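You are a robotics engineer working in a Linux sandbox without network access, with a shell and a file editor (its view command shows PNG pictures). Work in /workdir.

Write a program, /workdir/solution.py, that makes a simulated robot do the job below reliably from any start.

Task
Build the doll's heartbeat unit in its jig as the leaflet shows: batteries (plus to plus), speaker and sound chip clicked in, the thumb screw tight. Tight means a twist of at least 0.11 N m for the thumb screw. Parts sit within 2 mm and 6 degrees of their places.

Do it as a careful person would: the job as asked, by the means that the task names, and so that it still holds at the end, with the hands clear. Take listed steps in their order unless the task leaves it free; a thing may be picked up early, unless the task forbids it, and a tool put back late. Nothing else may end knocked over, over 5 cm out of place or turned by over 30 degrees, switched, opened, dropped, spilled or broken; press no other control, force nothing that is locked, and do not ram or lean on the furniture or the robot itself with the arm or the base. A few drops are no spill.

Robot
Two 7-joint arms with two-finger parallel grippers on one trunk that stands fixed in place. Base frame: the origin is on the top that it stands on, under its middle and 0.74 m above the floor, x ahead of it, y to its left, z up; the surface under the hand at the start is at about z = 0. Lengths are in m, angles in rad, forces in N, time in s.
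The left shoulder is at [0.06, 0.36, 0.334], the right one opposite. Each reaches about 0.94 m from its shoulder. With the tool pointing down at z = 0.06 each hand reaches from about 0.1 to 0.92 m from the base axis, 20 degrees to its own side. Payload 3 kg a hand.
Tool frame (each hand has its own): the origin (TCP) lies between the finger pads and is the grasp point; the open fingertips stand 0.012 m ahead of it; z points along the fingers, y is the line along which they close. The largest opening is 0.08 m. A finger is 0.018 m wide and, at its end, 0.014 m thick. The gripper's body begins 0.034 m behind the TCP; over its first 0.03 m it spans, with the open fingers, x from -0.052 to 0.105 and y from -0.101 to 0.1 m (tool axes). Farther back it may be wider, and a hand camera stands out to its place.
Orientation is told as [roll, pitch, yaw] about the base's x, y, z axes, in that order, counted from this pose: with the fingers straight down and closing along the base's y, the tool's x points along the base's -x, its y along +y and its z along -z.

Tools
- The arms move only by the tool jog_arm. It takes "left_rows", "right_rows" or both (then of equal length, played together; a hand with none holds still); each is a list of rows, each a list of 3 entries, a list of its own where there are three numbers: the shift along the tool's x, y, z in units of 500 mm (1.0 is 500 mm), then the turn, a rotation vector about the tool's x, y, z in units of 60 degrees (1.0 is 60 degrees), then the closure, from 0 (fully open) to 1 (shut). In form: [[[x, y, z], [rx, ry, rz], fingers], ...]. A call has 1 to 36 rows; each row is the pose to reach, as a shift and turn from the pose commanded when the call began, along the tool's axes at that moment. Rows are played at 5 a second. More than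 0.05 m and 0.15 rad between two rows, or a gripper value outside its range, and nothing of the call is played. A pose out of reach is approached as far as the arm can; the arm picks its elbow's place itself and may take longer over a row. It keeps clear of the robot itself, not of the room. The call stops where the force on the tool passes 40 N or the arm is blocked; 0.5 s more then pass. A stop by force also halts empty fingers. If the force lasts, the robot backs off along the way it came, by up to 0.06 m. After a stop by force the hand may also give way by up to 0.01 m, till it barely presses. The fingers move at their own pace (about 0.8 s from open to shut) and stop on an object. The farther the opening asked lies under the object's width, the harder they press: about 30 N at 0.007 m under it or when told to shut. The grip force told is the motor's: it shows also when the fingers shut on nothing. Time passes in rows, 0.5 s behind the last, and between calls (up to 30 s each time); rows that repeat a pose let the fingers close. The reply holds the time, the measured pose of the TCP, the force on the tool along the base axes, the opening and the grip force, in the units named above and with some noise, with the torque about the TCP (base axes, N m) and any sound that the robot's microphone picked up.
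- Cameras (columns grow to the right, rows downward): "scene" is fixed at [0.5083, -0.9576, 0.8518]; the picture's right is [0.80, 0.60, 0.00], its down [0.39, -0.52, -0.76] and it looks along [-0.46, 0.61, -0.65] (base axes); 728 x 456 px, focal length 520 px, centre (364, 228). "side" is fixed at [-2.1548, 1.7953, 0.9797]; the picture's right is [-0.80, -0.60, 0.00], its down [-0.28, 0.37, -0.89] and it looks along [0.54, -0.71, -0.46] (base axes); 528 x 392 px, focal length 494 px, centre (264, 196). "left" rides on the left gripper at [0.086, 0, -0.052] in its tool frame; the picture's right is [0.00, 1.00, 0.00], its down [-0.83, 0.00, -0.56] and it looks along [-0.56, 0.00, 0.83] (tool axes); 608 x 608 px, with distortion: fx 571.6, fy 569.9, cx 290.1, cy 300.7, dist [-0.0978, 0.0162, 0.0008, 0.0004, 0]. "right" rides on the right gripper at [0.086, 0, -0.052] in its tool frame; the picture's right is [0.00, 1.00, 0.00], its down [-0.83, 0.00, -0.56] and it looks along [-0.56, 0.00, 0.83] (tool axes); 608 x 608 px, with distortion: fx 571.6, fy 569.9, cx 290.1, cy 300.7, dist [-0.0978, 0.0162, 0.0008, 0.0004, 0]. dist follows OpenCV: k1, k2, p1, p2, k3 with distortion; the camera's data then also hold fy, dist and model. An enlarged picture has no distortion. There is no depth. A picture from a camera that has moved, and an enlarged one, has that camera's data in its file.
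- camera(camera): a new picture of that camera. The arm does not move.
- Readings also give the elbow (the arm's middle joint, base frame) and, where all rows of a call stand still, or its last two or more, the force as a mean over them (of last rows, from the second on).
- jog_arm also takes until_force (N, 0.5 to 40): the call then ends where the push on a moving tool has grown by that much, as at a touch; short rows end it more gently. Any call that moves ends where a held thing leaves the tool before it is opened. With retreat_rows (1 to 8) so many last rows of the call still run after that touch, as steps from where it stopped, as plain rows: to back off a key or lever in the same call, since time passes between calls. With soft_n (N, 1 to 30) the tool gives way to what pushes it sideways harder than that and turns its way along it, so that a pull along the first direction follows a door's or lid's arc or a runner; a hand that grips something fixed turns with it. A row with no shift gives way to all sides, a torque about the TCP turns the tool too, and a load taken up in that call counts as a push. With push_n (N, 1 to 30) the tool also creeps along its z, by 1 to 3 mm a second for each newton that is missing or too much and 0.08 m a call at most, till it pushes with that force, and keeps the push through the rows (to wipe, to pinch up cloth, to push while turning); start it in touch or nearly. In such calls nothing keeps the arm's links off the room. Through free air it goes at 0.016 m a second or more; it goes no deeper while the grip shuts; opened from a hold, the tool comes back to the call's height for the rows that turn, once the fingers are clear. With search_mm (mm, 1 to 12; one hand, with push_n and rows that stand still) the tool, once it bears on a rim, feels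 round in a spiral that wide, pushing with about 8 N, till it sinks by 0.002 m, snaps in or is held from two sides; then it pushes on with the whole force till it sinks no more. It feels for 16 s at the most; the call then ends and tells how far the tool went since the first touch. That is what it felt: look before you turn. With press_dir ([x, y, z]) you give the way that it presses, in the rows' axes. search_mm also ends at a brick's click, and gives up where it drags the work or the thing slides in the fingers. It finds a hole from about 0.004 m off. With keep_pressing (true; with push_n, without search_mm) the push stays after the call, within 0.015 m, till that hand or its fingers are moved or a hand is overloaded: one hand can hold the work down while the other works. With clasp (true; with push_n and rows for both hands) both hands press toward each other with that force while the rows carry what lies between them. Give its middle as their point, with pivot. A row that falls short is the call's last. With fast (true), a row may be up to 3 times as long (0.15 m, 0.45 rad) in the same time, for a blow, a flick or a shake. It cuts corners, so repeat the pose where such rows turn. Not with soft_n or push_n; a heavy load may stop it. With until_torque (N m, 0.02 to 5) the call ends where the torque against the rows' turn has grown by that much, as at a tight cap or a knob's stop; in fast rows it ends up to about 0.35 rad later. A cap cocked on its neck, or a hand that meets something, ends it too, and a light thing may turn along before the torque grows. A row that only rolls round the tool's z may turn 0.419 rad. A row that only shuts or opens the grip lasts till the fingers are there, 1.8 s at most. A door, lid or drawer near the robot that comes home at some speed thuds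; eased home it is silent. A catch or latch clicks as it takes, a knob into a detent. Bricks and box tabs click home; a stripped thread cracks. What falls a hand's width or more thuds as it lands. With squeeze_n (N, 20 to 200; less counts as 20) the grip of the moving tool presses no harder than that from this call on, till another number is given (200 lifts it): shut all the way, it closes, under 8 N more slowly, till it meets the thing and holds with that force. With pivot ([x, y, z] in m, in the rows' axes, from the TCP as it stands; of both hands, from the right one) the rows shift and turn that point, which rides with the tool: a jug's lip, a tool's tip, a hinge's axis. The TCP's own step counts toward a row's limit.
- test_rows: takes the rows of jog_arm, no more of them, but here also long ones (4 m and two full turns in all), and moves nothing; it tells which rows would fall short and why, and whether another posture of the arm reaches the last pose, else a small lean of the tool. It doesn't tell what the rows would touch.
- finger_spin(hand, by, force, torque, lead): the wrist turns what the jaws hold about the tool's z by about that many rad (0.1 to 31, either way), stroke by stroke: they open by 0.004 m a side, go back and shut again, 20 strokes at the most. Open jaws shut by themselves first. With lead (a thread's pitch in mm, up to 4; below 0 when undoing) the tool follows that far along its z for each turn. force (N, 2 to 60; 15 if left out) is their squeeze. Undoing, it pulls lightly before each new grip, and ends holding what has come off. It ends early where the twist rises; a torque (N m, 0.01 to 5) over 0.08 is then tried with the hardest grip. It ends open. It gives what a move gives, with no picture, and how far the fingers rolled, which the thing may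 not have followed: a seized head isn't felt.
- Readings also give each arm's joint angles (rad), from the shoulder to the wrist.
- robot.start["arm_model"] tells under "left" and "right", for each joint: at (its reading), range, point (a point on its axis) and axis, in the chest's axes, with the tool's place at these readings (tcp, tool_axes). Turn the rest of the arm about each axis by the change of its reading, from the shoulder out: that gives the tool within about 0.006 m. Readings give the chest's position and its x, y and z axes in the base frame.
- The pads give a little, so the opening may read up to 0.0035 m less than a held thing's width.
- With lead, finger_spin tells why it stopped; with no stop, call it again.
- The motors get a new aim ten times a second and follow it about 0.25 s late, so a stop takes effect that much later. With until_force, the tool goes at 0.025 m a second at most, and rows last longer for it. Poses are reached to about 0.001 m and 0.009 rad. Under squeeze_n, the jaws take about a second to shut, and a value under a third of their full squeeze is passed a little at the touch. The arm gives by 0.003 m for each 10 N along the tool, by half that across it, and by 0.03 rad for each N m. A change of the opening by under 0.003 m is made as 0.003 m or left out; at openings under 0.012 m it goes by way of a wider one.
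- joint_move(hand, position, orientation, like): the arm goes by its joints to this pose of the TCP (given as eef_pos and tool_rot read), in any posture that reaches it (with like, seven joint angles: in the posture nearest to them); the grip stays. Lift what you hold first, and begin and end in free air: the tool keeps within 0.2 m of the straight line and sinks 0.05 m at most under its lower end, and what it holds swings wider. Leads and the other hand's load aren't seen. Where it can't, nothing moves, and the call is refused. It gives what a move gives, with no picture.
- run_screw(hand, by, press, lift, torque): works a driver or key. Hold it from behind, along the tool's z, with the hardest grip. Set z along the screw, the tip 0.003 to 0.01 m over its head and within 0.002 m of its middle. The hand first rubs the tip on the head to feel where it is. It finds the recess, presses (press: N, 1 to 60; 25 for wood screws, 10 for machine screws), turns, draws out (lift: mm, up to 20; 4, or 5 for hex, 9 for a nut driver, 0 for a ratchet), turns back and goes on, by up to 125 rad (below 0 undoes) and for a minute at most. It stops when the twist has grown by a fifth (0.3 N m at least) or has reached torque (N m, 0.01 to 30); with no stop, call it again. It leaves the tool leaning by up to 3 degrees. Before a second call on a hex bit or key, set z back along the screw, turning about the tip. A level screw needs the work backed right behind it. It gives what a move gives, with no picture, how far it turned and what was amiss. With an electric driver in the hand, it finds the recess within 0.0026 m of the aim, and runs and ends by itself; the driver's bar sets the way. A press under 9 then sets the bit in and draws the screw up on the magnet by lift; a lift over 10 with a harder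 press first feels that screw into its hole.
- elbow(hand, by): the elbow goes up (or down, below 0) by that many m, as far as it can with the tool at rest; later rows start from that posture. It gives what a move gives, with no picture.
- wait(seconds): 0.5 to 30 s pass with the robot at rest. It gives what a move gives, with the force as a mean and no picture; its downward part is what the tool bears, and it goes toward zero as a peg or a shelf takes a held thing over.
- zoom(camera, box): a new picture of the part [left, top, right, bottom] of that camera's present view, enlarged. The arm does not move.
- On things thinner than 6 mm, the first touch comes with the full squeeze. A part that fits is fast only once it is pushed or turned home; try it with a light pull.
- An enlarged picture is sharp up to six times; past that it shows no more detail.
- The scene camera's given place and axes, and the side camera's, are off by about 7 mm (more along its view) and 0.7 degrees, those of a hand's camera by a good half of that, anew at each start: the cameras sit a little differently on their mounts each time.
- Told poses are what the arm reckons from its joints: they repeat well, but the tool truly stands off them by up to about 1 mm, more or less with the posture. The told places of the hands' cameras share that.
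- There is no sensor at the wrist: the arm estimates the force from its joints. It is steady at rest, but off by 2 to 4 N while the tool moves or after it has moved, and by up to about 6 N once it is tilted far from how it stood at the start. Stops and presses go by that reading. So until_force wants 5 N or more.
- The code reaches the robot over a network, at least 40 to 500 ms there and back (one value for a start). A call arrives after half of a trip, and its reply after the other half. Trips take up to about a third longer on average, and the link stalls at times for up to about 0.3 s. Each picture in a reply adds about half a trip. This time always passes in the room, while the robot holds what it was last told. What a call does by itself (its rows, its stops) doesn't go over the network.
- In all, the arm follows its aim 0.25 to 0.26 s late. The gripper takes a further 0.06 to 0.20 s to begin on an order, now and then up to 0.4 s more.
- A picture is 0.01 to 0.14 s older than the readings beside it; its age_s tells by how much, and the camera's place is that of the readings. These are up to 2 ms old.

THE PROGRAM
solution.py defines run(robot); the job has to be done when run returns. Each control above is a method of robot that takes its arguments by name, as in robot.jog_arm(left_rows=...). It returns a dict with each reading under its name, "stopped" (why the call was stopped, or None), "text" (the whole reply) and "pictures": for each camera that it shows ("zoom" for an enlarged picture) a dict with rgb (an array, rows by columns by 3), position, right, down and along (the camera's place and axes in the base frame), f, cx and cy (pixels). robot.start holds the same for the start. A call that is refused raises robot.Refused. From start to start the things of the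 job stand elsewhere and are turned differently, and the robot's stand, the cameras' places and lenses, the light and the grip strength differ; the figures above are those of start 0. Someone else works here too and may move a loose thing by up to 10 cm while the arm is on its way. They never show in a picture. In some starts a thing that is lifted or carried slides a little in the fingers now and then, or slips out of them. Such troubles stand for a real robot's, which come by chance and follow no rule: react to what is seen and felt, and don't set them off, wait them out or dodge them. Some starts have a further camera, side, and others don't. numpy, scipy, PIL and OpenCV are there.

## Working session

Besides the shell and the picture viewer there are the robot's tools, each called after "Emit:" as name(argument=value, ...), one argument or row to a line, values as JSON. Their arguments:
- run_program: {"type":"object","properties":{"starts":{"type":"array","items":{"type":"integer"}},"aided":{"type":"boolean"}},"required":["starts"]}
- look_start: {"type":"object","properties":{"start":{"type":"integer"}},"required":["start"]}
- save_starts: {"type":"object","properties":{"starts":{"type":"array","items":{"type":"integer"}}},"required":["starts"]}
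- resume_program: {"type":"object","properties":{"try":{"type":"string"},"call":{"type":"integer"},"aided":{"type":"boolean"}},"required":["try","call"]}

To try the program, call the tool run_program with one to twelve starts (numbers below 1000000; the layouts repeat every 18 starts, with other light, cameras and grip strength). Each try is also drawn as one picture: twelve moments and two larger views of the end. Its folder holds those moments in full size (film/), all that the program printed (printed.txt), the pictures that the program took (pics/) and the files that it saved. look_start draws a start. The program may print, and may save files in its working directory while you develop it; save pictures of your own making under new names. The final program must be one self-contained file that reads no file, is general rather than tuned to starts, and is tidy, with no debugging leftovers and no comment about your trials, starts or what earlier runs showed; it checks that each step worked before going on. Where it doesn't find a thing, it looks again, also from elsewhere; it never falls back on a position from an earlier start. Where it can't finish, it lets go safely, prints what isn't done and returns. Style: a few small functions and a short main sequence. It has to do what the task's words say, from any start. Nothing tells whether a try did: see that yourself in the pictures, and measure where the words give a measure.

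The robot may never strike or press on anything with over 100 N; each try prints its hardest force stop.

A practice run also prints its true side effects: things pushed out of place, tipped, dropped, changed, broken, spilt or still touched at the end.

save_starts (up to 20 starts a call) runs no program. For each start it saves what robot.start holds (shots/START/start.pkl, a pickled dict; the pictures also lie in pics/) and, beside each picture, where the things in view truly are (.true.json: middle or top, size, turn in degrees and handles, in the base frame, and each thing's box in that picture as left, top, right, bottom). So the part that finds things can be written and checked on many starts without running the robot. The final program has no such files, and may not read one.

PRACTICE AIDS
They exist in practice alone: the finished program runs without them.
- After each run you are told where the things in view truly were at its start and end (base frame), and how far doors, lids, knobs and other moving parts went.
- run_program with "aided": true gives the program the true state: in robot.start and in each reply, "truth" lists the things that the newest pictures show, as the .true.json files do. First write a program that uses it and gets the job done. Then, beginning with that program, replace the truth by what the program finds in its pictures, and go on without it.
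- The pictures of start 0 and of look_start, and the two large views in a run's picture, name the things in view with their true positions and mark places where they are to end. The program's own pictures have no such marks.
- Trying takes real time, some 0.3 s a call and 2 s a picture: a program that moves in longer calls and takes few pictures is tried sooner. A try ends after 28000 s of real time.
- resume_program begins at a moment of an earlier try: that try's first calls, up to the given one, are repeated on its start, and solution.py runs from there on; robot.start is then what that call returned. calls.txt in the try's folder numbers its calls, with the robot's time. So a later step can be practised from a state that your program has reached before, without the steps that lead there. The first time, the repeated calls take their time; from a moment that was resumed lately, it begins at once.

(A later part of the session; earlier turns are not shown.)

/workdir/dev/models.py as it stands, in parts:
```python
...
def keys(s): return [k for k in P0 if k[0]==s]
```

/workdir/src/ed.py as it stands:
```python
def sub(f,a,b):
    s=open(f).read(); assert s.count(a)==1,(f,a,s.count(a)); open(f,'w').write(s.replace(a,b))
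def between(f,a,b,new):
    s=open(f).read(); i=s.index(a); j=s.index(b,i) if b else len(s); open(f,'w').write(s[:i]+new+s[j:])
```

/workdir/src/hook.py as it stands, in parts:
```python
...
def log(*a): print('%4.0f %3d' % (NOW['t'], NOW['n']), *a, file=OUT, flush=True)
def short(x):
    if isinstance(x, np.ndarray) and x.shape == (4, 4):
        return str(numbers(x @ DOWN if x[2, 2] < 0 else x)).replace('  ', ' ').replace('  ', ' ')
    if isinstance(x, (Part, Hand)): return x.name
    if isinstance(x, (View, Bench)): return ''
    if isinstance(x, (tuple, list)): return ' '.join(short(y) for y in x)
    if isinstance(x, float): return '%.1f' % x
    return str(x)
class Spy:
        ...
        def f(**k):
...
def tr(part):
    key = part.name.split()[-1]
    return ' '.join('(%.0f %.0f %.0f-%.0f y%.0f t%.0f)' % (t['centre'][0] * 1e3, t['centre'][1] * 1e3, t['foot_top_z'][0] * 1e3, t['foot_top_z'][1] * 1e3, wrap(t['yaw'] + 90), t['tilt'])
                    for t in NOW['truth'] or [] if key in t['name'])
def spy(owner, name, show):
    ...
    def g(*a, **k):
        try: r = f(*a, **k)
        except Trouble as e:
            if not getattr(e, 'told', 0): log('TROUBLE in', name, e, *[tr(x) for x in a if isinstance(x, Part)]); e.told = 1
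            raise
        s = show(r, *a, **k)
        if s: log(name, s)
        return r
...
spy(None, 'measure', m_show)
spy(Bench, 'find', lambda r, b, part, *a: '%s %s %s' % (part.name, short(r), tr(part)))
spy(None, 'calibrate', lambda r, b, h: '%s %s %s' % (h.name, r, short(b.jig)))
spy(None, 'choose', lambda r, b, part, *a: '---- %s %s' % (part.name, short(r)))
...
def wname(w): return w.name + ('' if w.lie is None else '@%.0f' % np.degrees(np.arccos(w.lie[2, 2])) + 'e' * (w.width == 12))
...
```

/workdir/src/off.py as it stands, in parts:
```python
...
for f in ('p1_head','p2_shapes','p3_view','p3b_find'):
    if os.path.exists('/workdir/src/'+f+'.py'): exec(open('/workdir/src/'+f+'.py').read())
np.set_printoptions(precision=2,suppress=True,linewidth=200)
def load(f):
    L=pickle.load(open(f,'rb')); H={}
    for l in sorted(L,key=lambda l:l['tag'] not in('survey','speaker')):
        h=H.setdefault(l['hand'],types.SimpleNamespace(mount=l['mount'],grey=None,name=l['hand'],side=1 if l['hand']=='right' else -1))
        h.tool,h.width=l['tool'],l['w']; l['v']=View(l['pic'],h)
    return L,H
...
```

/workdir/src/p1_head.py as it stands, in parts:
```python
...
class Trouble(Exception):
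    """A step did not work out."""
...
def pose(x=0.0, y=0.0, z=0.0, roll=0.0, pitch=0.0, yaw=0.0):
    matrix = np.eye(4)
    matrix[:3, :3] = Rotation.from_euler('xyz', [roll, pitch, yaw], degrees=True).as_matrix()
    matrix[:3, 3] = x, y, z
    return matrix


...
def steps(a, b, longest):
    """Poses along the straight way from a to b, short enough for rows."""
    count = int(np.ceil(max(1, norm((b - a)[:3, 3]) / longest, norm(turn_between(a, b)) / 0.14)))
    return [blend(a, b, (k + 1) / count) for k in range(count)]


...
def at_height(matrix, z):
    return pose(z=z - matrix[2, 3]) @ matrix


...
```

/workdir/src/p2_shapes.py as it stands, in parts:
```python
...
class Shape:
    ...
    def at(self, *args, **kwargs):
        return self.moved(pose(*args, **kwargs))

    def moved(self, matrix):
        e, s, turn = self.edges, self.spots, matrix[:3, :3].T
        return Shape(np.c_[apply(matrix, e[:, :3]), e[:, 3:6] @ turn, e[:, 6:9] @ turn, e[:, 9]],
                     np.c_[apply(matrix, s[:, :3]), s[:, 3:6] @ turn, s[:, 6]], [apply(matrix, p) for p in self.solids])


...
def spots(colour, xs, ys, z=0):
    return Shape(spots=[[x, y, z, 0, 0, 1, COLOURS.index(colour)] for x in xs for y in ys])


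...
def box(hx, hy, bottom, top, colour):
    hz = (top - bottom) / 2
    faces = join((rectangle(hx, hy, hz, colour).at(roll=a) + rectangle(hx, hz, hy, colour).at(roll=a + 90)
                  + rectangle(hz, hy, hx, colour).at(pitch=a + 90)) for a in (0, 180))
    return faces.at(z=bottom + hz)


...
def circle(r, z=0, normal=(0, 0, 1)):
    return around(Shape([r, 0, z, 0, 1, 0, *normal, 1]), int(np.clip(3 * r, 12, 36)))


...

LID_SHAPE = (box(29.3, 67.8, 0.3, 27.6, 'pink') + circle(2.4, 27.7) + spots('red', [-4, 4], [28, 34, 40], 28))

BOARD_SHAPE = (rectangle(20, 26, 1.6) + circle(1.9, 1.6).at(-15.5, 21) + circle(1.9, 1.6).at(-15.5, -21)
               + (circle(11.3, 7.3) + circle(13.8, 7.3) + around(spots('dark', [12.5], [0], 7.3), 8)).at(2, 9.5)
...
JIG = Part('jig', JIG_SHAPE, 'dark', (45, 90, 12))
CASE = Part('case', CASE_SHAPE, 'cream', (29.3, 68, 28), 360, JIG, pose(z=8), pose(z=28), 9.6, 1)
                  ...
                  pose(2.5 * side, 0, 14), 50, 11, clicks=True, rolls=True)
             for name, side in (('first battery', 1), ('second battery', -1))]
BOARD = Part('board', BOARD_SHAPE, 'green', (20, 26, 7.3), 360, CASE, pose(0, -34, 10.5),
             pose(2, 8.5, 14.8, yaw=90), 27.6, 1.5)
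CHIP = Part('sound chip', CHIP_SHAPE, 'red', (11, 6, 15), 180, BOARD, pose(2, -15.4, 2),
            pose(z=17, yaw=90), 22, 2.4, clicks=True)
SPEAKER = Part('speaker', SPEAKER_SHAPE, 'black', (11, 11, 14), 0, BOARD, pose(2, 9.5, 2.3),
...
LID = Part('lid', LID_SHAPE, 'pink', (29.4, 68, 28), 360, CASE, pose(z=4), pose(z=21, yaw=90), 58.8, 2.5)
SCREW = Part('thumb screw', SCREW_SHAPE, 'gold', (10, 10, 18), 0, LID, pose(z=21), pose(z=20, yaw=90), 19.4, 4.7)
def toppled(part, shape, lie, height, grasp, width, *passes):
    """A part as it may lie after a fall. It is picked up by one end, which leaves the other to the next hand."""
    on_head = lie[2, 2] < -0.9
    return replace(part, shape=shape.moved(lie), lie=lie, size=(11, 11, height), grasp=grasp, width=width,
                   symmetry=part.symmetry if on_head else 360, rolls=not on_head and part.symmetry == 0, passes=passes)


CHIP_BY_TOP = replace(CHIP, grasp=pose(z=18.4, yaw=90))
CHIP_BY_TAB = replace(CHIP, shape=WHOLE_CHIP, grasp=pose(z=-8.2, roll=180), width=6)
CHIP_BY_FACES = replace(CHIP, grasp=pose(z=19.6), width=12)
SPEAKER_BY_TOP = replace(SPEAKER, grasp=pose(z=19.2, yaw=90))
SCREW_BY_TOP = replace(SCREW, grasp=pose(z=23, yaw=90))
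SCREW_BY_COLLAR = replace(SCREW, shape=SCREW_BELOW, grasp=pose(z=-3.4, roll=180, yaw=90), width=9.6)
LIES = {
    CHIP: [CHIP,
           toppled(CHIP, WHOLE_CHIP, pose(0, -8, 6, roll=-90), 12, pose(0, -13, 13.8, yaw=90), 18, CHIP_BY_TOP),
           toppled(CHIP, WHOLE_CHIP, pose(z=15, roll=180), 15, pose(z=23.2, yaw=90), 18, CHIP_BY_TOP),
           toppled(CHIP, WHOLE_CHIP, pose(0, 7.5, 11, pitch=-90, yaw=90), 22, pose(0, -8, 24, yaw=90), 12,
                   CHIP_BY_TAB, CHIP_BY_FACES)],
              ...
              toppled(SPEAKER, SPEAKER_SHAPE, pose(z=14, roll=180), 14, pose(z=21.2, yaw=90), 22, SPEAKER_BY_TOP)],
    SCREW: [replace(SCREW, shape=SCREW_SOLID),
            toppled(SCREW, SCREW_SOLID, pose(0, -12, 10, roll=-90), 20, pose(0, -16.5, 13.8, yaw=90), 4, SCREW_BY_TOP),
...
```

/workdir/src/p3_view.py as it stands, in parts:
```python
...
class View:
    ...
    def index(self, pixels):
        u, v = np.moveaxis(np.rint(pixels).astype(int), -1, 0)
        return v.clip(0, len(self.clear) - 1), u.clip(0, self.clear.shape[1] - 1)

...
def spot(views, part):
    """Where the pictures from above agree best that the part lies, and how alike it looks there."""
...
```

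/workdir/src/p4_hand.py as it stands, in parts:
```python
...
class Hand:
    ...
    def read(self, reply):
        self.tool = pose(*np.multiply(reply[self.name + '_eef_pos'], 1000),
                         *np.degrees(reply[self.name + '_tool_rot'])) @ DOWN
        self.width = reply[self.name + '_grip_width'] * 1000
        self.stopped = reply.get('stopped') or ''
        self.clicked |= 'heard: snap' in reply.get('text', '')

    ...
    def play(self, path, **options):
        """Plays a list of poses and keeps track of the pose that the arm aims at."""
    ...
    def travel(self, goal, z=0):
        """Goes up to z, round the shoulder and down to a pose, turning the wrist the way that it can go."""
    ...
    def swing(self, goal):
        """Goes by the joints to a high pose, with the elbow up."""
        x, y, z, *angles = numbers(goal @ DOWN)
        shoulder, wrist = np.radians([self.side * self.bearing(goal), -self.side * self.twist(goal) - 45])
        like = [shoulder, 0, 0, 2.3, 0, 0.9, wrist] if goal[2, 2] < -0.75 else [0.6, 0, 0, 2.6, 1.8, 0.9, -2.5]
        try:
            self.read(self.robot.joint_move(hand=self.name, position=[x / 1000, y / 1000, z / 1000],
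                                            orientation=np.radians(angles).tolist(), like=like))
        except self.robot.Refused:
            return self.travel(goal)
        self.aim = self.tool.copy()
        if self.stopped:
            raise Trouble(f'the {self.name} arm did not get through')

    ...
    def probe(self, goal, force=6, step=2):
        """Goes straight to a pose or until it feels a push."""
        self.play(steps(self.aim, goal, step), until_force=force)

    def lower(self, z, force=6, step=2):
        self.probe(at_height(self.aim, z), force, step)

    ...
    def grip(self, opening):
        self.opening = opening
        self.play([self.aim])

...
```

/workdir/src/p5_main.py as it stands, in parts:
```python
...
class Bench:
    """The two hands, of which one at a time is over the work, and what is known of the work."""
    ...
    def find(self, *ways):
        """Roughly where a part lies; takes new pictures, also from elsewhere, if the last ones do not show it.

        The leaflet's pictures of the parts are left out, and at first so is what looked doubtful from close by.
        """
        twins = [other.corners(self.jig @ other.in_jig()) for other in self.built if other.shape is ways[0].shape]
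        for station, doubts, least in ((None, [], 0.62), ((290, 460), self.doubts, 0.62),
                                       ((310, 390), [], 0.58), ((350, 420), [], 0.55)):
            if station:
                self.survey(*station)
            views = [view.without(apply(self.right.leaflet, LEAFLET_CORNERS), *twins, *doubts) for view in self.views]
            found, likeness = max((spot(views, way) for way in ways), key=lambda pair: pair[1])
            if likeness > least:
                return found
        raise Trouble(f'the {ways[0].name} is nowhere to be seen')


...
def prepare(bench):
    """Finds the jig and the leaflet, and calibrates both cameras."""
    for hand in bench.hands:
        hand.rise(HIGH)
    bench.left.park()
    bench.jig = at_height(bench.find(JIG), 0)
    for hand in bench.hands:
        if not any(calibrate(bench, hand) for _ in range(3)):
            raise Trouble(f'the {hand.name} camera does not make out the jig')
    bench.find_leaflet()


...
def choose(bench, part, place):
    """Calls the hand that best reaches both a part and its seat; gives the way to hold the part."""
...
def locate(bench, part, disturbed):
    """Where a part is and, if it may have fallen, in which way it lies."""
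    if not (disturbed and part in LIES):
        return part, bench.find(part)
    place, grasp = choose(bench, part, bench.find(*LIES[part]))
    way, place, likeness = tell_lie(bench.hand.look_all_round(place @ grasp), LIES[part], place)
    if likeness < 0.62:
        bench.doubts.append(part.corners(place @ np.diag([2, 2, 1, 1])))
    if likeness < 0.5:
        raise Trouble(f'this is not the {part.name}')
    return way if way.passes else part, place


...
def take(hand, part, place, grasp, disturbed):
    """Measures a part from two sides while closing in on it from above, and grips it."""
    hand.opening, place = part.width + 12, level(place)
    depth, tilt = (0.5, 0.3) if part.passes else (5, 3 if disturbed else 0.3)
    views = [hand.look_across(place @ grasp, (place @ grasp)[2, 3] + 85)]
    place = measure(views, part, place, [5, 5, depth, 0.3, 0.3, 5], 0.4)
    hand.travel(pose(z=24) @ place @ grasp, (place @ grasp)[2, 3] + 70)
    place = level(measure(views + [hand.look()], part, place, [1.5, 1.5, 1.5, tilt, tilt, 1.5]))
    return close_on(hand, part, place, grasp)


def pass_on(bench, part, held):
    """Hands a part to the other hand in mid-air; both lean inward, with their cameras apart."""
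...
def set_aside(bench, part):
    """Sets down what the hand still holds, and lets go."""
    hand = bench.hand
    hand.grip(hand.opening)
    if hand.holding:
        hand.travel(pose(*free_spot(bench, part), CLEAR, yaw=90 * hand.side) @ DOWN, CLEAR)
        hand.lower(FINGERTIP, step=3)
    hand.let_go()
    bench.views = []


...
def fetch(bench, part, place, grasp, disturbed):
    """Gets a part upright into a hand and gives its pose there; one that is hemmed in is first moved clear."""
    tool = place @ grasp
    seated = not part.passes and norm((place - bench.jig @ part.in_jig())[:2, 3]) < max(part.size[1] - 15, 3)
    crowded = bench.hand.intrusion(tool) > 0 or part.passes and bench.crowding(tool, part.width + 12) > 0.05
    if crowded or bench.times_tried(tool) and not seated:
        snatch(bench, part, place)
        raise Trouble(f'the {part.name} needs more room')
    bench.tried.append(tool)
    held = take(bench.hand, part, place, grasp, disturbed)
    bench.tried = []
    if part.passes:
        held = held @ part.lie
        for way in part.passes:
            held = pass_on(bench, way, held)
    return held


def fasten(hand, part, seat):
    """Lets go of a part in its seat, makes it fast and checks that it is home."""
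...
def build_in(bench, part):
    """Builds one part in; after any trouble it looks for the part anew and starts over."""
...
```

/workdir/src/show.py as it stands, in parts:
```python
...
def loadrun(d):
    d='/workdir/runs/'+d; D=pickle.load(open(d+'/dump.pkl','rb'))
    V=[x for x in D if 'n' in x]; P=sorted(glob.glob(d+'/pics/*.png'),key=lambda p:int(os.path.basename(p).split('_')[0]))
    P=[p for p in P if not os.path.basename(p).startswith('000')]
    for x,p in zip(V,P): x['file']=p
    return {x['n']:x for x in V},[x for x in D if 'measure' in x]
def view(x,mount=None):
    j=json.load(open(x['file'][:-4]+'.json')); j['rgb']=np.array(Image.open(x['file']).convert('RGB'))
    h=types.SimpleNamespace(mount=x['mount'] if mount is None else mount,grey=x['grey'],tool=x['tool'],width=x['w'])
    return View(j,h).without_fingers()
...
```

```bash
cd /workdir/runs; f() { grep -v 'spot \|find_leaflet\|move off\|choose\|measure case' | sed 's/; the commanded.*//; s/TROUBLE in //; s/  */ /g; s/second battery/bat/g; s/sound chip/chip/g' | cut -c1-${1:-150}; }; echo == 131; sed -n '/DROPPED second/,$p' 037_start131/out.txt | sed 's/(30[23] -2[67] [^)]*)//' | f 135 | head -40
```

```text
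== 131
 590 248 DROPPED bat 0.89 [279.6 -12.5 64.2 -1.9 0.7 179.9]
 670 291 find bat [286.8 -16.4 14.5 0. 0. -1.1] (289 -16 9-40 y-3 t56) 
 684 295 measure bat [288.9 -18.3 16.9 0. -0. -3.3] d[ 2.1 -1.8 2.4 0. -0. -2.1] L 0.62 (289 -16 9-40 y-3 t56) 
 689 297 measure bat [289.1 -15. 17.2 9.4 -0. -2.8] d[-0. 3.3 0.3 9.3 0. 0.4] L 0.67 0.70 (289 -16 9-40 y-3 t56) 
 694 300 probe 24.4 () at [287. -20.7 55.1 -9. 0.2 177. ] touch e[ 0.5 -0.1]
 694 300 close_on the fingers do not get round the bat (289 -17 9-40 y-6 t60) 
 773 342 find the bat is nowhere to be seen (289 -17 9-40 y-6 t60) 
 856 384 find the bat is nowhere to be seen (289 -17 9-40 y-6 t60) 
 938 426 find the bat is nowhere to be seen (289 -17 9-40 y-6 t60) 
1023 468 find the bat is nowhere to be seen (289 -17 9-40 y-6 t60) 
1106 510 find the bat is nowhere to be seen (289 -17 9-40 y-6 t60) 
1190 552 find the bat is nowhere to be seen (289 -17 9-40 y-6 t60) 
1273 594 find the bat is nowhere to be seen (289 -17 9-40 y-6 t60) 
1356 636 find bat [286.6 -18.1 13.1 0. 0. -1.9] (289 -17 9-40 y-6 t60) 
1378 642 probe 24.7 (6, 3) at [287.3 -17.5 38.1 -0.1 -0. 88.2] touch e[0.6 0.4]
1379 643 snatch right w 12.6 [287.4 -17.6 38.2 -0.1 -0. 88.2]
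1379 643 fetch the bat needs more room (288 -18 9-40 y-1 t52) 
1379 643 build_in the bat would not go in (288 -18 9-40 y-1 t52) 
1388 646 probe 12.7 (6, 3) at [320.6 100. 25.1 -0.4 -0.1 89.6] touch e[0.3 0.1]
1394 649 END cpu 216
```

```bash
cd /workdir/runs; sed -n '/DROPPED second/,$p' 037_start131/out.txt | grep 'spot ' | awk '{printf "%s ",$6} END{print ""}'; grep -h -B1 'close_on' 0{23,31,33,34,36,37}_*/out.txt | grep -A1 'probe.*at \[ *\(199\|200\|201\)\.[0-9]* *-[2-5]\.' | grep -v '^--' | paste - - | sed 's/[][]/ /g' | awk '{print $9, $(NF-6)}' | sort -n | awk '{printf "%s:%s ",$1,$2} END{print ""}'; f() { grep -v 'spot \|find_leaflet\|move off\|choose\|measure case' | sed 's/; the commanded.*//; s/TROUBLE in //; s/  */ /g; s/second battery/bat/g; s/sound chip/chip/g' | cut -c1-${1:-150}; }; sed -n '/DONE first/,$p' 037_start9/out.txt | sed 's/(35[23] -17[0-9] [^)]*)//' | f 150 | head -26
```

```text
0.58 0.56 0.55 0.58 0.54 0.53 0.57 0.55 0.54 0.58 0.53 0.55 0.56 0.54 0.55 0.56 0.56 0.55 0.58 0.54 0.54 0.57 0.54 0.52 0.56 0.53 0.55 
28.3:21.1 28.3:sound 28.5:21.1 28.5:21.1 28.6:21.1 28.6:21.1 28.7:21.0 28.7:21.0 28.7:21.1 28.8:21.1 28.8:21.2 28.8:21.2 28.8:21.4 28.9:21.3 28.9:21.3 29.:21.1 29.1:21.0 29.1:21.1 29.1:21.2 29.1:21.3 29.2:21.2 29.3:21.1 29.3:21.1 29.3:21.3 29.4:21.2 29.5:21.0 29.6:20.9 29.9:21.1 30.2:21.3 
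 317 166 build_in DONE first battery
 317 166 find bat [ 160.7 -275.3 2.4 0. 0. -20.5] (160 -276 -2-17 y-21 t36)
 345 176 SHORT ['left hand out of reach, approached as far as the arm can: row 9 (row 9: the arm would meet the other arm; short by 0.006 m and 0.035 
 346 177 SHORT ['left hand out of reach, approached as far as the arm can: row 1 (row 1: the arm would meet the other arm; short by 0.023 m and 0.14 r
 346 177 move the left arm did not get through
 378 196 find bat [ 160.1 -275.4 1.4 0. 0. -21.1] (160 -276 -2-17 y-21 t36)
 414 208 SHORT ["left hand out of reach, approached as far as the arm can: row 13 (row 13: the arm would meet the robot's body; short by 0.017 m and 0
 414 209 SHORT ["left hand out of reach, approached as far as the arm can: row 1 (row 1: the arm would meet the robot's body; short by 0.016 m and 0.0
 414 209 move the left arm did not get through
 444 228 find bat [ 159.7 -275.1 0.1 0. 0. -20.2] (160 -276 -2-17 y-21 t36)
 474 238 SHORT ["left hand out of reach, approached as far as the arm can: row 11 (row 11: the arm would meet the robot's body; short by 0.014 m and 0
 475 239 SHORT ["left hand out of reach, approached as far as the arm can: row 1 (row 1: the arm would meet the robot's body; short by 0.013 m and 0.0
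 475 239 move the left arm did not get through
 506 258 find bat [ 160.1 -275. 2. 0. 0. -21.1] (160 -276 -2-17 y-21 t36)
 539 270 SHORT ['left hand out of reach, approached as far as the arm can: row 13 (row 13: the arm would meet the other arm; short by 0.005 m and 0.01
 540 271 SHORT ['left hand out of reach, approached as far as the arm can: row 1 (row 1: the arm would meet the other arm; short by 0.021 m and 0.105 
 540 271 move the left arm did not get through
 570 290 find bat [ 160.8 -275.4 2.1 0. 0. -21.3] (160 -276 -2-17 y-21 t36)
 604 302 SHORT ["left hand out of reach, approached as far as the arm can: row 13 (row 13: the arm would meet the robot's body; short by 0.017 m and 0
 604 303 SHORT ["left hand out of reach, approached as far as the arm can: row 1 (row 1: the arm would meet the robot's body; short by 0.017 m and 0.0
 604 303 move the left arm did not get through
 634 322 find bat [ 160.4 -275.3 1.8 0. 0. -20.3] (160 -276 -2-17 y-21 t36)
 662 332 SHORT ["left hand out of reach, approached as far as the arm can: row 6 (row 6: the arm would meet the robot's body; short by 0.019 m and 0.0
 663 333 SHORT ["left hand out of reach, approached as far as the arm can: row 1 (row 1: the arm would meet the robot's body; short by 0.026 m and 0.0
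 663 333 move the left arm did not get through
 694 352 find bat [ 160.3 -275.4 1.9 0. 0. -21.4] (160 -276 -2-17 y-21 t36)
```

```bash
cd /workdir/runs; f() { grep -v 'spot \|find_leaflet\|move off\|choose\|measure case\|check_hold' | sed 's/; the commanded.*//; s/TROUBLE in //; s/  */ /g' | cut -c1-${1:-150}; }; for s in 16 136; do echo == $s; sed -n '/DROPPED lid/,$p' 037_start$s/out.txt | f 130 | head -22; done; echo; for d in 03[137]_*; do sed -n '/DROPPED lid/,$p' $d/out.txt | egrep -m2 'DROPPED lid|find lid' | sed 's/  */ /g' | cut -d' ' -f3- | tr '\n' ' ' | cut -c1-150; echo; done | grep .
```

```text
== 16
1399 628 DROPPED lid 0.74 [264.9 -18.9 70.8 0.6 2.3 88.7]
1424 645 find lid [245.6 -17.2 0.1 0. 0. -0.1] (246 -19 0-52 y-3 t28)
1438 649 measure lid [244.9 -19. 17.1 0.1 0. -3.6] d[-0.7 -1.8 17. 0.1 0. -3.5] L 0.51 (246 -19 0-52 y-3 t28)
1443 651 measure lid [245.8 -21.3 13.3 -5. -9.9 -1.1] d[ 1.1 -2.3 -3.8 -5. -9.9 2.6] L 0.53 0.54 (246 -19 0-52 y-3 t28)
1447 653 probe 3.4 () at [241.6 -18.1 37.2 -9.8 4.7 88. ] touch e[0. 0.7]
1450 655 close_on the fingers missed the lid (244 -21 0-51 y0 t27)
1474 671 find lid [247.1 -19.6 28.6 0. 0. 0.4] (244 -21 0-51 y0 t27)
1496 677 probe 6.8 (6, 3) at [247.3 25. 20.2 -0. 0.2 90.2] touch e[ 0.3 -0.8]
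1498 678 snatch right w 53.4 [247.5 25.2 20.5 -0. 0.1 90.2]
1498 678 fetch the lid needs more room (251 -21 0-56 y-2 t32)
1508 681 probe 8.2 (6, 3) at [340.9 149.6 20.6 -0. 0.1 90.2] touch e[0.8 0. ]
1554 709 find lid [356.2 114.1 -8.2 0. 0. -57.1] (354 113 0-28 y-57 t180)
1576 717 measure lid [353.8 113.7 -0.7 -0.1 0. -57.2] d[-0.9 -2.2 7.5 -0.1 0. -0.1] L 0.69 (354 113 0-28 y-57 t180)
1580 719 measure lid [353.9 113.3 -0.5 0.4 -0.3 -57.2] d[ 0.4 -0.1 0.1 0.5 -0.3 -0.1] L 0.68 0.73 (354 113 0-28 y-57 t180)
1584 721 probe -0.2 () at [354.1 113.1 20.3 -0.1 -0.1 32.8] e[-0. -0.]
1586 722 close_on w 58.7 [0.1 0. 0. 0. 0. 0. ]
1591 724 measure lid [290.6 -59.8 50.1 -0.5 0.3 -0.2] d[ 0.1 -0.2 1.7 -0.4 0.3 -0.3] L 0.79 (291 -60 51-79 y0 t180)
1595 726 probe 25.1 (6, 1.5) at [290.7 -59.6 56.7 -0. 0.2 90.2] touch e[0.4 0. ]
1597 728 measure lid [289.9 -59.7 49.8 -0.2 0.4 -0.4] d[ 0.1 -0.2 2.1 -0.3 0.3 -0.3] L 0.80 (290 -60 50-78 y0 t180)
1601 730 probe 25.1 (6, 1.5) at [290.8 -59.6 56.6 0.1 -0.1 89.9] touch e[0.4 0.3]
1603 732 measure lid [290.9 -59.8 49.7 -0.3 0.5 -0.4] d[ 0.1 -0.2 1.8 -0.4 0.4 -0.3] L 0.73 (291 -60 51-79 y0 t180)
1607 734 probe 24.8 (6, 1.5) at [290.9 -59.9 56.5 0.1 -0.2 89.9] touch e[-0. -0.2]
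== 136
1514 611 DROPPED lid 0.86 [271.6 -33.3 71.1 -0.4 3.5 89. ]
1542 628 find lid [264.2 -1.3 13.4 0. 0. -8.6] (267 -6 1-68 y-8 t16)
1557 632 measure lid [255.4 -0.5 7.1 0.2 0. -14.3] d[-8.9 -0.5 -6.3 0.2 0. -5.7] L 0.62 (267 -6 1-68 y-8 t16)
1563 634 STOP jog_arm stopped in row 2 (right hand): the force on the tool passed its limit at 49 N (the readings are from after t
1563 634 move the right arm did not get through
1590 650 find lid [253.8 -0.9 15.2 0. 0. -2. ] (252 -6 0-52 y-2 t27)
1605 654 measure lid [251.4 -4.2 17.8 0.1 -0.1 -2.7] d[-2.3 -3.4 2.6 0.1 -0.1 -0.7] L 0.51 (252 -6 0-52 y-2 t27)
1610 656 measure lid [252.7 -5.4 13. 2.2 -8.9 -1.8] d[ 1.4 -1.1 -4.8 2.1 -8.8 0.8] L 0.52 0.65 (252 -6 0-52 y-2 t27)
1616 658 probe 2.7 () at [247.8 -5.8 36.2 -8.7 -2.5 88.5] touch e[-0.9 0.2]
1619 660 close_on the fingers missed the lid (250 -7 0-52 y-2 t28)
1646 676 find lid [251.6 -2.1 14.1 0. 0. -1.3] (250 -7 0-52 y-2 t28)
1670 682 probe 2.0 (6, 3) at [254.1 44.7 15.4 -0.1 -0.1 88.4] touch e[1.4 0.7]
1672 683 snatch right w 52.5 [253.3 44. 15.3 -0.1 0.1 88.3]
1672 683 fetch the lid needs more room (254 -10 0-51 y-3 t25)
1682 686 probe 8.0 (6, 3) at [340.8 149.4 20.4 0.3 0.6 90.1] touch e[ 0.4 -0.4]
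1708 701 find lid [338.8 116. -0.8 0. 0. -40.5] (344 96 0-59 y-3 t27)
1730 709 measure lid [337.9 116.4 -0.1 -0.1 -0.2 -40.1] d[-1. -0.2 0.7 -0.1 -0.2 0.4] L 0.68 (344 96 0-59 y-3 t27)
1735 711 measure lid [337.5 116.3 -0.5 0.3 -0.2 -40.3] d[-0.2 -0.4 -0.4 0.5 0. -0.2] L 0.67 0.72 (344 96 0-59 y-3 t27)
1740 713 probe -0.1 () at [337.8 116. 20.4 0. 0.1 49.9] e[ 0.1 -0.4]
1742 714 close_on w 58.6 [-0. 0. 0.1 0. 0. 0. ]
1747 716 measure lid [289.6 -60. 50.3 -0.1 0.1 -0. ] d[ 0.1 0.1 2.1 0.1 0.1 -0.1] L 0.78 (290 -60 51-78 y0 t180)
1752 718 probe 24.8 (6, 1.5) at [290.2 -60. 56.5 -0.2 -0.3 90. ] touch e[0.6 0.5]

DROPPED lid 0.02 [198. 118. 71.7 -0.1 1.3 65.8] find lid [197.7 118.1 1.3 0. 0. -22.9] (199 117 0-28 y-25 t0) 
DROPPED lid 0.72 [283.8 5.5 71.9 1.5 5.6 88.8] find lid [300.3 14.6 12.1 0. 0. -8.2] (298 13 1-54 y-9 t10) 
DROPPED lid 0.52 [266.2 46.7 70.8 -1.3 -3.8 84. ] find lid [274.4 48.9 11.9 0. 0. -14.6] (276 48 0-53 y-15 t11) 
DROPPED lid 0.35 [221.5 50.9 71.5 1. -2. 87. ] find lid [178.7 58.9 14.8 0. 0. 32.3] (177 57 0-46 y35 t173) 
DROPPED lid 0.60 [223.6 -30.3 71. -1.2 -5.9 -97.6] find lid [213.3 -38.4 8.4 0. 0. -11.8] (212 -37 0-48 y-12 t10) 
DROPPED lid 0.86 [271.6 -33.3 71.1 -0.4 3.5 89. ] find lid [264.2 -1.3 13.4 0. 0. -8.6] (267 -6 1-68 y-8 t16) 
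DROPPED lid 0.74 [264.9 -18.9 70.8 0.6 2.3 88.7] find lid [245.6 -17.2 0.1 0. 0. -0.1] (246 -19 0-52 y-3 t28) 
DROPPED lid 0.86 [280. -33.5 71.1 0.7 4.8 93.2] find lid [271.6 -34.7 20.5 0. 0. 2.7] (274 -36 9-58 y2 t16) 
```

```bash
cd /workdir/src; cat > /tmp/e.py <<'E'
import sys; sys.path.insert(0,'/workdir/src')
from ed import *
# chip grip
sub('p2_shapes.py',"pose(z=17, yaw=90), 22, 2.4","pose(z=18.4, yaw=90), 22, 2.4")
sub('p2_shapes.py',"CHIP_BY_TOP = replace(CHIP, grasp=pose(z=18.4, yaw=90))\n","")
s=open('p2_shapes.py').read().replace('CHIP_BY_TOP','CHIP'); open('p2_shapes.py','w').write(s)
# lid upside down
sub('p2_shapes.py','''LID_SHAPE = (box(29.3, 67.8, 0.3, 27.6, 'pink') + circle(2.4, 27.7) + spots('red', [-4, 4], [28, 34, 40], 28))
''','''LID_SHAPE = (box(29.3, 67.8, 0.3, 27.6, 'pink') + circle(2.4, 27.7) + spots('red', [-4, 4], [28, 34, 40], 28)
             + spots('pink', [-4, 4], [-40, -34, -28, 28, 34, 40]).at(roll=180))
''')
sub('p2_shapes.py','''    on_head = lie[2, 2] < -0.9
    return replace(part, shape=shape.moved(lie), lie=lie, size=(11, 11, height), grasp=grasp, width=width,
                   symmetry=part.symmetry if on_head else 360, rolls=not on_head and part.symmetry == 0, passes=passes)''','''    on_head, size = lie[2, 2] < -0.9, (*np.maximum(part.size[:2], 11), height)
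    return replace(part, shape=shape.moved(lie), lie=lie, size=size, grasp=grasp, width=width, passes=passes,
                   symmetry=min(part.symmetry, 180) if on_head else 360, rolls=not on_head and part.symmetry == 0)''')
sub('p2_shapes.py',"SCREW_BY_TOP = ","LID_BY_TOP = replace(LID, grasp=pose(z=28.5, yaw=90))\nSCREW_BY_TOP = ")
sub('p2_shapes.py',"    SCREW: [replace","    LID: [LID, toppled(LID, LID_SHAPE, pose(z=28, roll=180), 28, pose(z=28.5, yaw=90), 58.8, LID_BY_TOP)],\n    SCREW: [replace")
sub('p5_main.py','''        """Roughly where a part lies; takes new''','''        """Roughly how and where a part lies; takes new''')
sub('p5_main.py',"takes new pictures, also from elsewhere, if the last ones do not show it.","takes new pictures, also from elsewhere, if the last do not show it.")
sub('p5_main.py',"((310, 390), [], 0.58), ((350, 420), [], 0.55)):","((310, 390), [], 0.56), ((350, 420), [], 0.5)):")
sub('p5_main.py','''            found, likeness = max((spot(views, way) for way in ways), key=lambda pair: pair[1])
            if likeness > least:
                return found
''','''            way, found, likeness = max(((way, *spot(views, way)) for way in ways), key=lambda result: result[2])
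            if likeness > least:
                return way, found
''')
sub('p5_main.py',"at_height(bench.find(JIG), 0)","at_height(bench.find(JIG)[1], 0)")
between('p5_main.py',"    if not (disturbed and part in LIES):","    way, place, likeness = tell_lie",'''    if not (disturbed and part in LIES):
        return bench.find(part)
    way, place = bench.find(*LIES[part])
    if part is LID:         # large enough to tell from afar
        return way, at_height(place, 0) if way.passes else place
    place, grasp = choose(bench, part, place)
''')
sub('p5_main.py','''            held = pass_on(bench, way, held)
    return held
''','''            held = pass_on(bench, way, held)
        if part.name == LID.name:
            raise Trouble('the lid needs a new look, to tell its ends apart')
    return held
''')
# guards
sub('p5_main.py','''    hand.travel(pose(z=24) @ place @ grasp, (place @ grasp)[2, 3] + 70)
''','''    hand.travel(pose(z=70) @ place @ grasp)
    if not hand.ease(pose(z=24) @ place @ grasp):
        raise Trouble(f'something is in the way to the {part.name}')
''')
sub('p5_main.py','''    """Sets down what the hand still holds, and lets go."""
    hand = bench.hand
    hand.grip(hand.opening)
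    if hand.holding:
''','''    """Sets down what the hand still holds, unless that is fixed in place, and lets go."""
    hand = bench.hand
    hand.grip(hand.opening)
    if hand.holding and hand.ease(pose(z=15) @ hand.aim):
''')
sub('p4_hand.py','''    def lower(self''','''    def ease(self, goal):
        """Goes gently to a pose; tells whether nothing was in the way."""
        self.probe(goal, force=15, step=4)
        return not self.stopped

    def lower(self''')
sub('hook.py',"(part.name, short(r), tr(part)))\nspy(None, 'calibrate'","(wname(r[0]), short(r[1]), tr(part)))\nspy(None, 'calibrate'")
E
python /tmp/e.py; awk 'length>120{print FILENAME": "FNR": "length}' p1_head.py p2_shapes.py p3_view.py p4_hand.py p5_main.py; ./build; cat show.py
cat > t16.py <<'E'
from crop import *
import glob,os
for d in sorted(glob.glob('/workdir/runs/03[1347]*_start*')):
    r=os.path.basename(d)
    txt=open(d+'/out.txt').read()
    if 'DROPPED lid' not in txt: continue
    V,M=loadrun(r); seen=set()
    for line in txt[txt.index('DROPPED lid'):].split('\n'):
        if ' find lid' in line and len(seen)<3:
            n=int(line.split()[1]); ns=[k for k in sorted(V) if k<=n and V[k]['tool'][2,3]>250][-5:]
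            if ns[-1] in seen: continue
            seen.add(ns[-1]); vs=[view(V[k]) for k in ns]
            print(r,n,line[line.index('('):],[ '%.2f %s'%(l,np.round(f[:2,3])) if f is not None else 0 for f,l in (spot(vs,w) for w in LIES[LID])],flush=True)
E
OMP_NUM_THREADS=1 timeout 550 python t16.py 2>&1 | tail -24
```

```text
1102 ../solution.py
from off import *
import json
from PIL import Image
PARTS={p.name:p for p in [JIG,CASE,*BATTERIES,BOARD,CHIP,SPEAKER,LID,SCREW]}
PARTS.update({w.name+'@%.0f'%np.degrees(np.arccos(w.lie[2,2]))+'e'*(w.width==12):w for ws in LIES.values() for w in ws[1:]})
def loadrun(d):
    d='/workdir/runs/'+d; D=pickle.load(open(d+'/dump.pkl','rb'))
    V=[x for x in D if 'n' in x]; P=sorted(glob.glob(d+'/pics/*.png'),key=lambda p:int(os.path.basename(p).split('_')[0]))
    P=[p for p in P if not os.path.basename(p).startswith('000')]
    for x,p in zip(V,P): x['file']=p
    return {x['n']:x for x in V},[x for x in D if 'measure' in x]
def view(x,mount=None):
    j=json.load(open(x['file'][:-4]+'.json')); j['rgb']=np.array(Image.open(x['file']).convert('RGB'))
    h=types.SimpleNamespace(mount=x['mount'] if mount is None else mount,grey=x['grey'],tool=x['tool'],width=x['w'])
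    return View(j,h).without_fingers()
if __name__=='__main__':
    ims=[]
    for a in sys.argv[1:]:
        if 'start' in a: V,M=loadrun(a); continue
        n=min(V,key=lambda k:abs(k-int(a))); a=str(n); v=view(V[n]); im=None
        for m in M:
            if n in m['views'] and m['found'] is not None: im=draw(v,PARTS[m['measure']].shape,m['found'],im)
        if im is None: im=v.rgb.clip(0,255).astype(np.uint8)
        cv2.putText(im,a,(5,25),0,.8,(255,255,0),2); ims.append(cv2.resize(im,(430,430),interpolation=cv2.INTER_AREA))
    mont(ims,'/tmp/a.png',min(3,len(ims)) if len(ims)!=4 else 2)
033_start1 552 (199 117 0-28 y-25 t0) ['0.77 [198. 118.]', '0.68 [196. 118.]']
033_start12 583 (298 13 1-54 y-9 t10) ['0.82 [300.  15.]', '0.71 [298.  -1.]']
033_start15 666 (276 48 0-53 y-15 t11) ['0.83 [274.  49.]', '0.72 [275.  50.]']
033_start16 510 (177 57 0-46 y35 t173) ['0.59 [178.  59.]', '0.78 [179.  59.]']
033_start16 565 (340 150 0-28 y0 t180) ['0.67 [340. 150.]', '0.94 [340. 149.]']
033_start16 620 (341 151 0-28 y0 t180) ['0.67 [341. 151.]', '0.94 [341. 153.]']
037_start0 625 (212 -37 0-48 y-12 t10) ['0.81 [214. -38.]', '0.63 [217. -14.]']
037_start136 628 (267 -6 1-68 y-8 t16) ['0.79 [264.  -1.]', '0.66 [263. -18.]']
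037_start136 650 (252 -6 0-52 y-2 t27) ['0.71 [253.  -1.]', '0.67 [256.   3.]']
037_start136 676 (250 -7 0-52 y-2 t28) ['0.72 [252.  -2.]', '0.68 [254.   2.]']
037_start16 645 (246 -19 0-52 y-3 t28) ['0.68 [246. -17.]', '0.67 [257. -19.]']
037_start16 671 (244 -21 0-51 y0 t27) ['0.71 [247. -20.]', '0.68 [246. -20.]']
037_start16 709 (354 113 0-28 y-57 t180) ['0.65 [356. 114.]', '0.94 [356. 114.]']
037_start7 732 (274 -36 9-58 y2 t16) ['0.77 [272. -34.]', '0.64 [286. -34.]']
```

```bash
cd /workdir/src; cat > /tmp/e.py <<'E'
import sys; sys.path.insert(0,'/workdir/src')
from ed import *
between('p4_hand.py','    def ease(self','    def lower(self','')
sub('p4_hand.py','''        """Goes straight to a pose or until it feels a push."""
        self.play(steps(self.aim, goal, step), until_force=force)
''','''        """Goes straight to a pose or until it feels a push; tells whether the way was free."""
        self.play(steps(self.aim, goal, step), until_force=force)
        return not self.stopped
''')
sub('p5_main.py',"hand.ease(pose(z=24) @ place @ grasp)","hand.probe(pose(z=24) @ place @ grasp, force=15, step=4)")
sub('p5_main.py',"hand.ease(pose(z=15) @ hand.aim)","hand.probe(pose(z=15) @ hand.aim, force=28, step=3)")
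E
python /tmp/e.py; cat > lidtest.py <<'E'

# ---- dev: turns the lid over first
def run(robot):
    robot = Spy(robot); bench = Bench(robot)
    try:
        prepare(bench); build_in(bench, CASE)
        place, grasp = choose(bench, LID_BY_TOP, bench.find(LID)[1])
        held = take(bench.hand, LID_BY_TOP, place, grasp, False)
        pass_on(bench, replace(LID, grasp=pose(z=-0.5, roll=180, yaw=90)), held); set_aside(bench, LID); log('DROPPED lid')
        build_in(bench, LID)
    except Exception: log(traceback.format_exc())
    pickle.dump(DUMP, open('dump.pkl', 'wb'))
E
./build hook.py lidtest.py
```

```text
1190 ../solution.py
```

Emit:
run_program(
  starts=[16,117,120],
  aided=true,
)

```text
start 16: the program ran to its end; ended at 645 s after 289 calls; force stops 0; side effects: none; picture: runs/038_start16/film.png
truly, at the start (base frame, m): heartbeat case middle [0.345, 0.143, 0.014], turned -82.0 degrees; circuit board middle [0.331, -0.22, 0.018], turned -93.0 degrees; heartbeat lid middle [0.185, 0.111, 0.014], turned -95.0 degrees; battery middle [0.318, -0.305, 0.013], turned -90.0 degrees; battery middle [0.362, -0.305, 0.013], turned -90.0 degrees; speaker middle [0.192, -0.089, 0.007], turned -82.0 degrees; sound chip middle [0.2, -0.004, 0.019], turned -90.0 degrees; thumb screw middle [0.2, -0.037, 0.015], turned -90.0 degrees; leaflet middle [0.543, -0.177, 0.133], turned -92.0 degrees; hollow doll leg middle [0.309, 0.312, 0.016], turned -90.0 degrees; hollow doll head middle [0.31, 0.395, 0.031], turned -90.0 degrees
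truly, at the end (base frame, m): heartbeat case middle [0.29, -0.06, 0.022], turned -90.0 degrees; circuit board middle [0.331, -0.22, 0.018], turned -93.0 degrees; heartbeat lid middle [0.29, -0.06, 0.026], turned -90.0 degrees; battery middle [0.318, -0.305, 0.013], turned -90.0 degrees; battery middle [0.362, -0.305, 0.013], turned -90.0 degrees; speaker middle [0.192, -0.089, 0.007], turned -82.0 degrees; sound chip middle [0.2, -0.004, 0.019], turned -90.0 degrees; thumb screw middle [0.2, -0.037, 0.015], turned -90.0 degrees; leaflet middle [0.543, -0.177, 0.133], turned -92.0 degrees; hollow doll leg middle [0.309, 0.312, 0.016], turned -90.0 degrees

start 117: the program ran to its end; ended at 482 s after 235 calls; force stops 1, the hardest at 40 N; side effects: none; picture: runs/038_start117/film.png
truly, at the start (base frame, m): heartbeat case middle [0.477, -0.01, 0.014], turned -65.0 degrees; circuit board middle [0.395, -0.372, 0.018], turned -89.0 degrees; heartbeat lid middle [0.143, -0.114, 0.014], turned -128.0 degrees; battery middle [0.368, -0.455, 0.013], turned -90.0 degrees; battery middle [0.412, -0.455, 0.013], turned -90.0 degrees; speaker middle [0.211, -0.231, 0.007], turned -67.0 degrees; leaflet middle [0.569, -0.333, 0.133], turned -89.0 degrees; hollow doll leg middle [0.359, 0.162, 0.016], turned -90.0 degrees
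truly, at the end (base frame, m): heartbeat case middle [0.34, -0.21, 0.022], turned -90.0 degrees; heartbeat lid middle [0.341, -0.211, 0.026], turned -90.0 degrees; speaker middle [0.211, -0.231, 0.007], turned -67.0 degrees; sound chip middle [0.25, -0.154, 0.019], turned -90.0 degrees; thumb screw middle [0.25, -0.187, 0.015], turned -90.0 degrees; leaflet middle [0.569, -0.333, 0.133], turned -89.0 degrees; hollow doll leg middle [0.359, 0.162, 0.016], turned -90.0 degrees

start 120: the program ran to its end; ended at 281 s after 128 calls; force stops 1, the hardest at 100 N; side effects: hb lid is still touched; heartbeat leaflet is still touched; picture: runs/038_start120/film.png
truly, at the start (base frame, m): heartbeat case middle [0.371, 0.123, 0.014], turned -100.0 degrees; circuit board middle [0.34, -0.22, 0.018], turned -90.0 degrees; heartbeat lid middle [0.263, 0.176, 0.014], turned -94.0 degrees; battery middle [0.318, -0.305, 0.013], turned -90.0 degrees; battery middle [0.362, -0.305, 0.013], turned -90.0 degrees; speaker middle [0.133, -0.064, 0.007], turned -57.0 degrees; leaflet middle [0.546, -0.049, 0.133], turned -92.0 degrees; hollow doll leg middle [0.309, 0.312, 0.016], turned -90.0 degrees; hollow doll head middle [0.31, 0.395, 0.031], turned -90.0 degrees
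truly, at the end (base frame, m): heartbeat case middle [0.29, -0.06, 0.022], turned -90.0 degrees; circuit board middle [0.34, -0.22, 0.018], turned -90.0 degrees; heartbeat lid middle [0.39, 0.014, 0.23], turned -96.0 degrees; battery middle [0.318, -0.305, 0.013], turned -90.0 degrees; battery middle [0.362, -0.305, 0.013], turned -90.0 degrees; speaker middle [0.133, -0.064, 0.007], turned -57.0 degrees; leaflet middle [0.623, -0.037, 0.145], turned -90.0 degrees; hollow doll leg middle [0.309, 0.312, 0.016], turned -90.0 degrees; hollow doll head middle [0.31, 0.395, 0.031], turned -90.0 degrees
```

```bash
cd /workdir/runs; for s in 120 117; do grep -B3 -A2 'STOP' 038_start$s/out.txt | cut -c1-190; echo; done; grep -A12 Traceback 038_start120/out.txt | grep 'line' | cut -c1-100 | tail -6; grep -h 'leaflet' 038_start120/out.txt | tail -1;  grep -c SHORT 038_*/out.txt; grep -h 'REFUSED' 038_*/out.txt | cut -c1-250
```

```text
 270 122 measure lid [389.8 28.5 229.6 88.5 0.4 0. ] d[-0. 0.3 -0.3 0.3 0.2 -0.2] L 0.88 0.72 (390 14 162-299 y-6 t88)
 275 124 probe -0.4 () at [ 390. 28.6 229.3 -9.9 88.6 -100.1]  e[ 0.2 -0.4]
 276 125 close_on w 57.8 [-0.3 0. -0.2 0. 0. -0. ]
 281 128    STOP joint_move stopped (right hand): the force on the tool passed its limit at 100 N (the readings are from after the stop); the commanded pose is now the measured o
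 281 128 TROUBLE in pass_on the right arm did not get through (390 15 162-299 y-6 t88)
 281 128 Traceback (most recent call last):

 177  82 close_on w 57.7 [ 0.1 0. -0.1 0. 0. 0. ]
 190  87 pass_on right [ 0.1 0. -0.1 0. -0. 180. ]
 192  89 probe 0.2 () at [329.5 -80.4 165. 0. -0.2 90.1]  e[-0.4 -0.2]
 199  91    STOP jog_arm stopped in row 18 (right hand): the force on the tool passed its limit at 40 N (the readings are from after the stop); the commanded pose is now the m
 199  91 probe 15.4 (6, 3) at [320.1 0.1 27.8 0. -0.2 90.1] touch e[0. 0.]
 201  93 DROPPED lid

  File "solution.py", line 1187, in run
  File "solution.py", line 1138, in g
  File "solution.py", line 908, in pass_on
  File "solution.py", line 659, in park
 151  70 find_leaflet [451.5 -46.1 0. 0. 0. -1.9]
038_start117/out.txt:0
038_start120/out.txt:0
038_start16/out.txt:0
```

View /workdir/runs/038_start120/film.png

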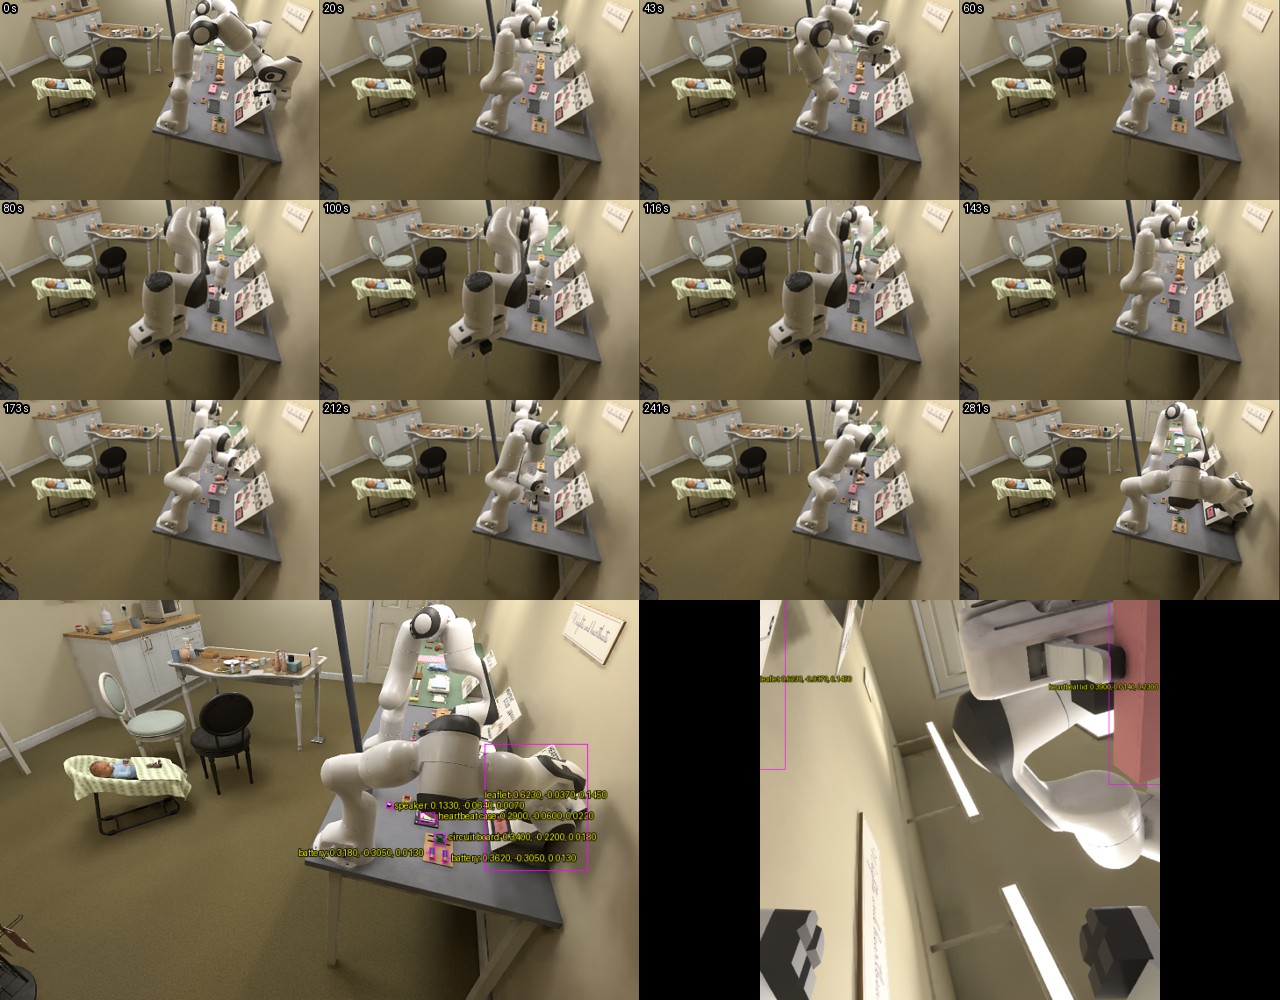

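```bash
cd /workdir/src; python - <<'E'
import pickle,glob
s=pickle.load(open(sorted(glob.glob('/workdir/shots/*/start.pkl'))[0],'rb'))
m=s['arm_model']['right']; print(type(m), m.keys() if hasattr(m,'keys') else ''); print(str(m)[:420]); print([k for k in s if 'chest' in k or 'elbow' in k or 'joint' in k])
E
cat > /tmp/e.py <<'E'
import sys; sys.path.insert(0,'/workdir/src')
from ed import *
sub('p4_hand.py',"        self.stopped = reply.get('stopped') or ''\n","        self.swivel = reply[self.name + '_joint angles'][2]\n        self.stopped = reply.get('stopped') or ''\n")
sub('p4_hand.py','''        """Goes by the joints to a high pose, with the elbow up."""
''','''        """Goes by the joints to a high pose. The elbow comes up first, or the hand would swing wide."""
''')
sub('p4_hand.py','''        try:
            self.read(self.robot.joint_move(''','''        try:
            if abs(self.swivel) > 0.4:
                self.read(self.robot.elbow(hand=self.name, by=0.4))
            self.read(self.robot.joint_move(''')
E
python /tmp/e.py
```

```text
<class 'dict'> dict_keys(['at', 'range', 'point', 'axis', 'slides', 'tcp', 'tool_axes'])
{'at': [0.05376, -0.06632, 0.05061, 2.16543, 0.00297, 1.04126, 0.10245], 'range': [[-2.86234, 2.86234], [-1.72788, 1.72788], [-2.86234, 2.86234], [0.10472, 3.03687], [-2.86234, 2.86234], [-0.57596, 3.12414], [-3.64774, 2.07694]], 'point': [[0.06, -0.36, 0.0], [0.06, -0.36, 0.0], [0.0391, -0.3611, 0.3153], [0.1209, -0.3525, 0.3208], [0.4922, -0.3141, 0.1984], [0.4922, -0.3141, 0.1984], [0.5798, -0.3052, 0.0915]], 'axi
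['left_joint angles', 'left_elbow', 'right_joint angles', 'right_elbow', 'chest position', 'chest axes']
```

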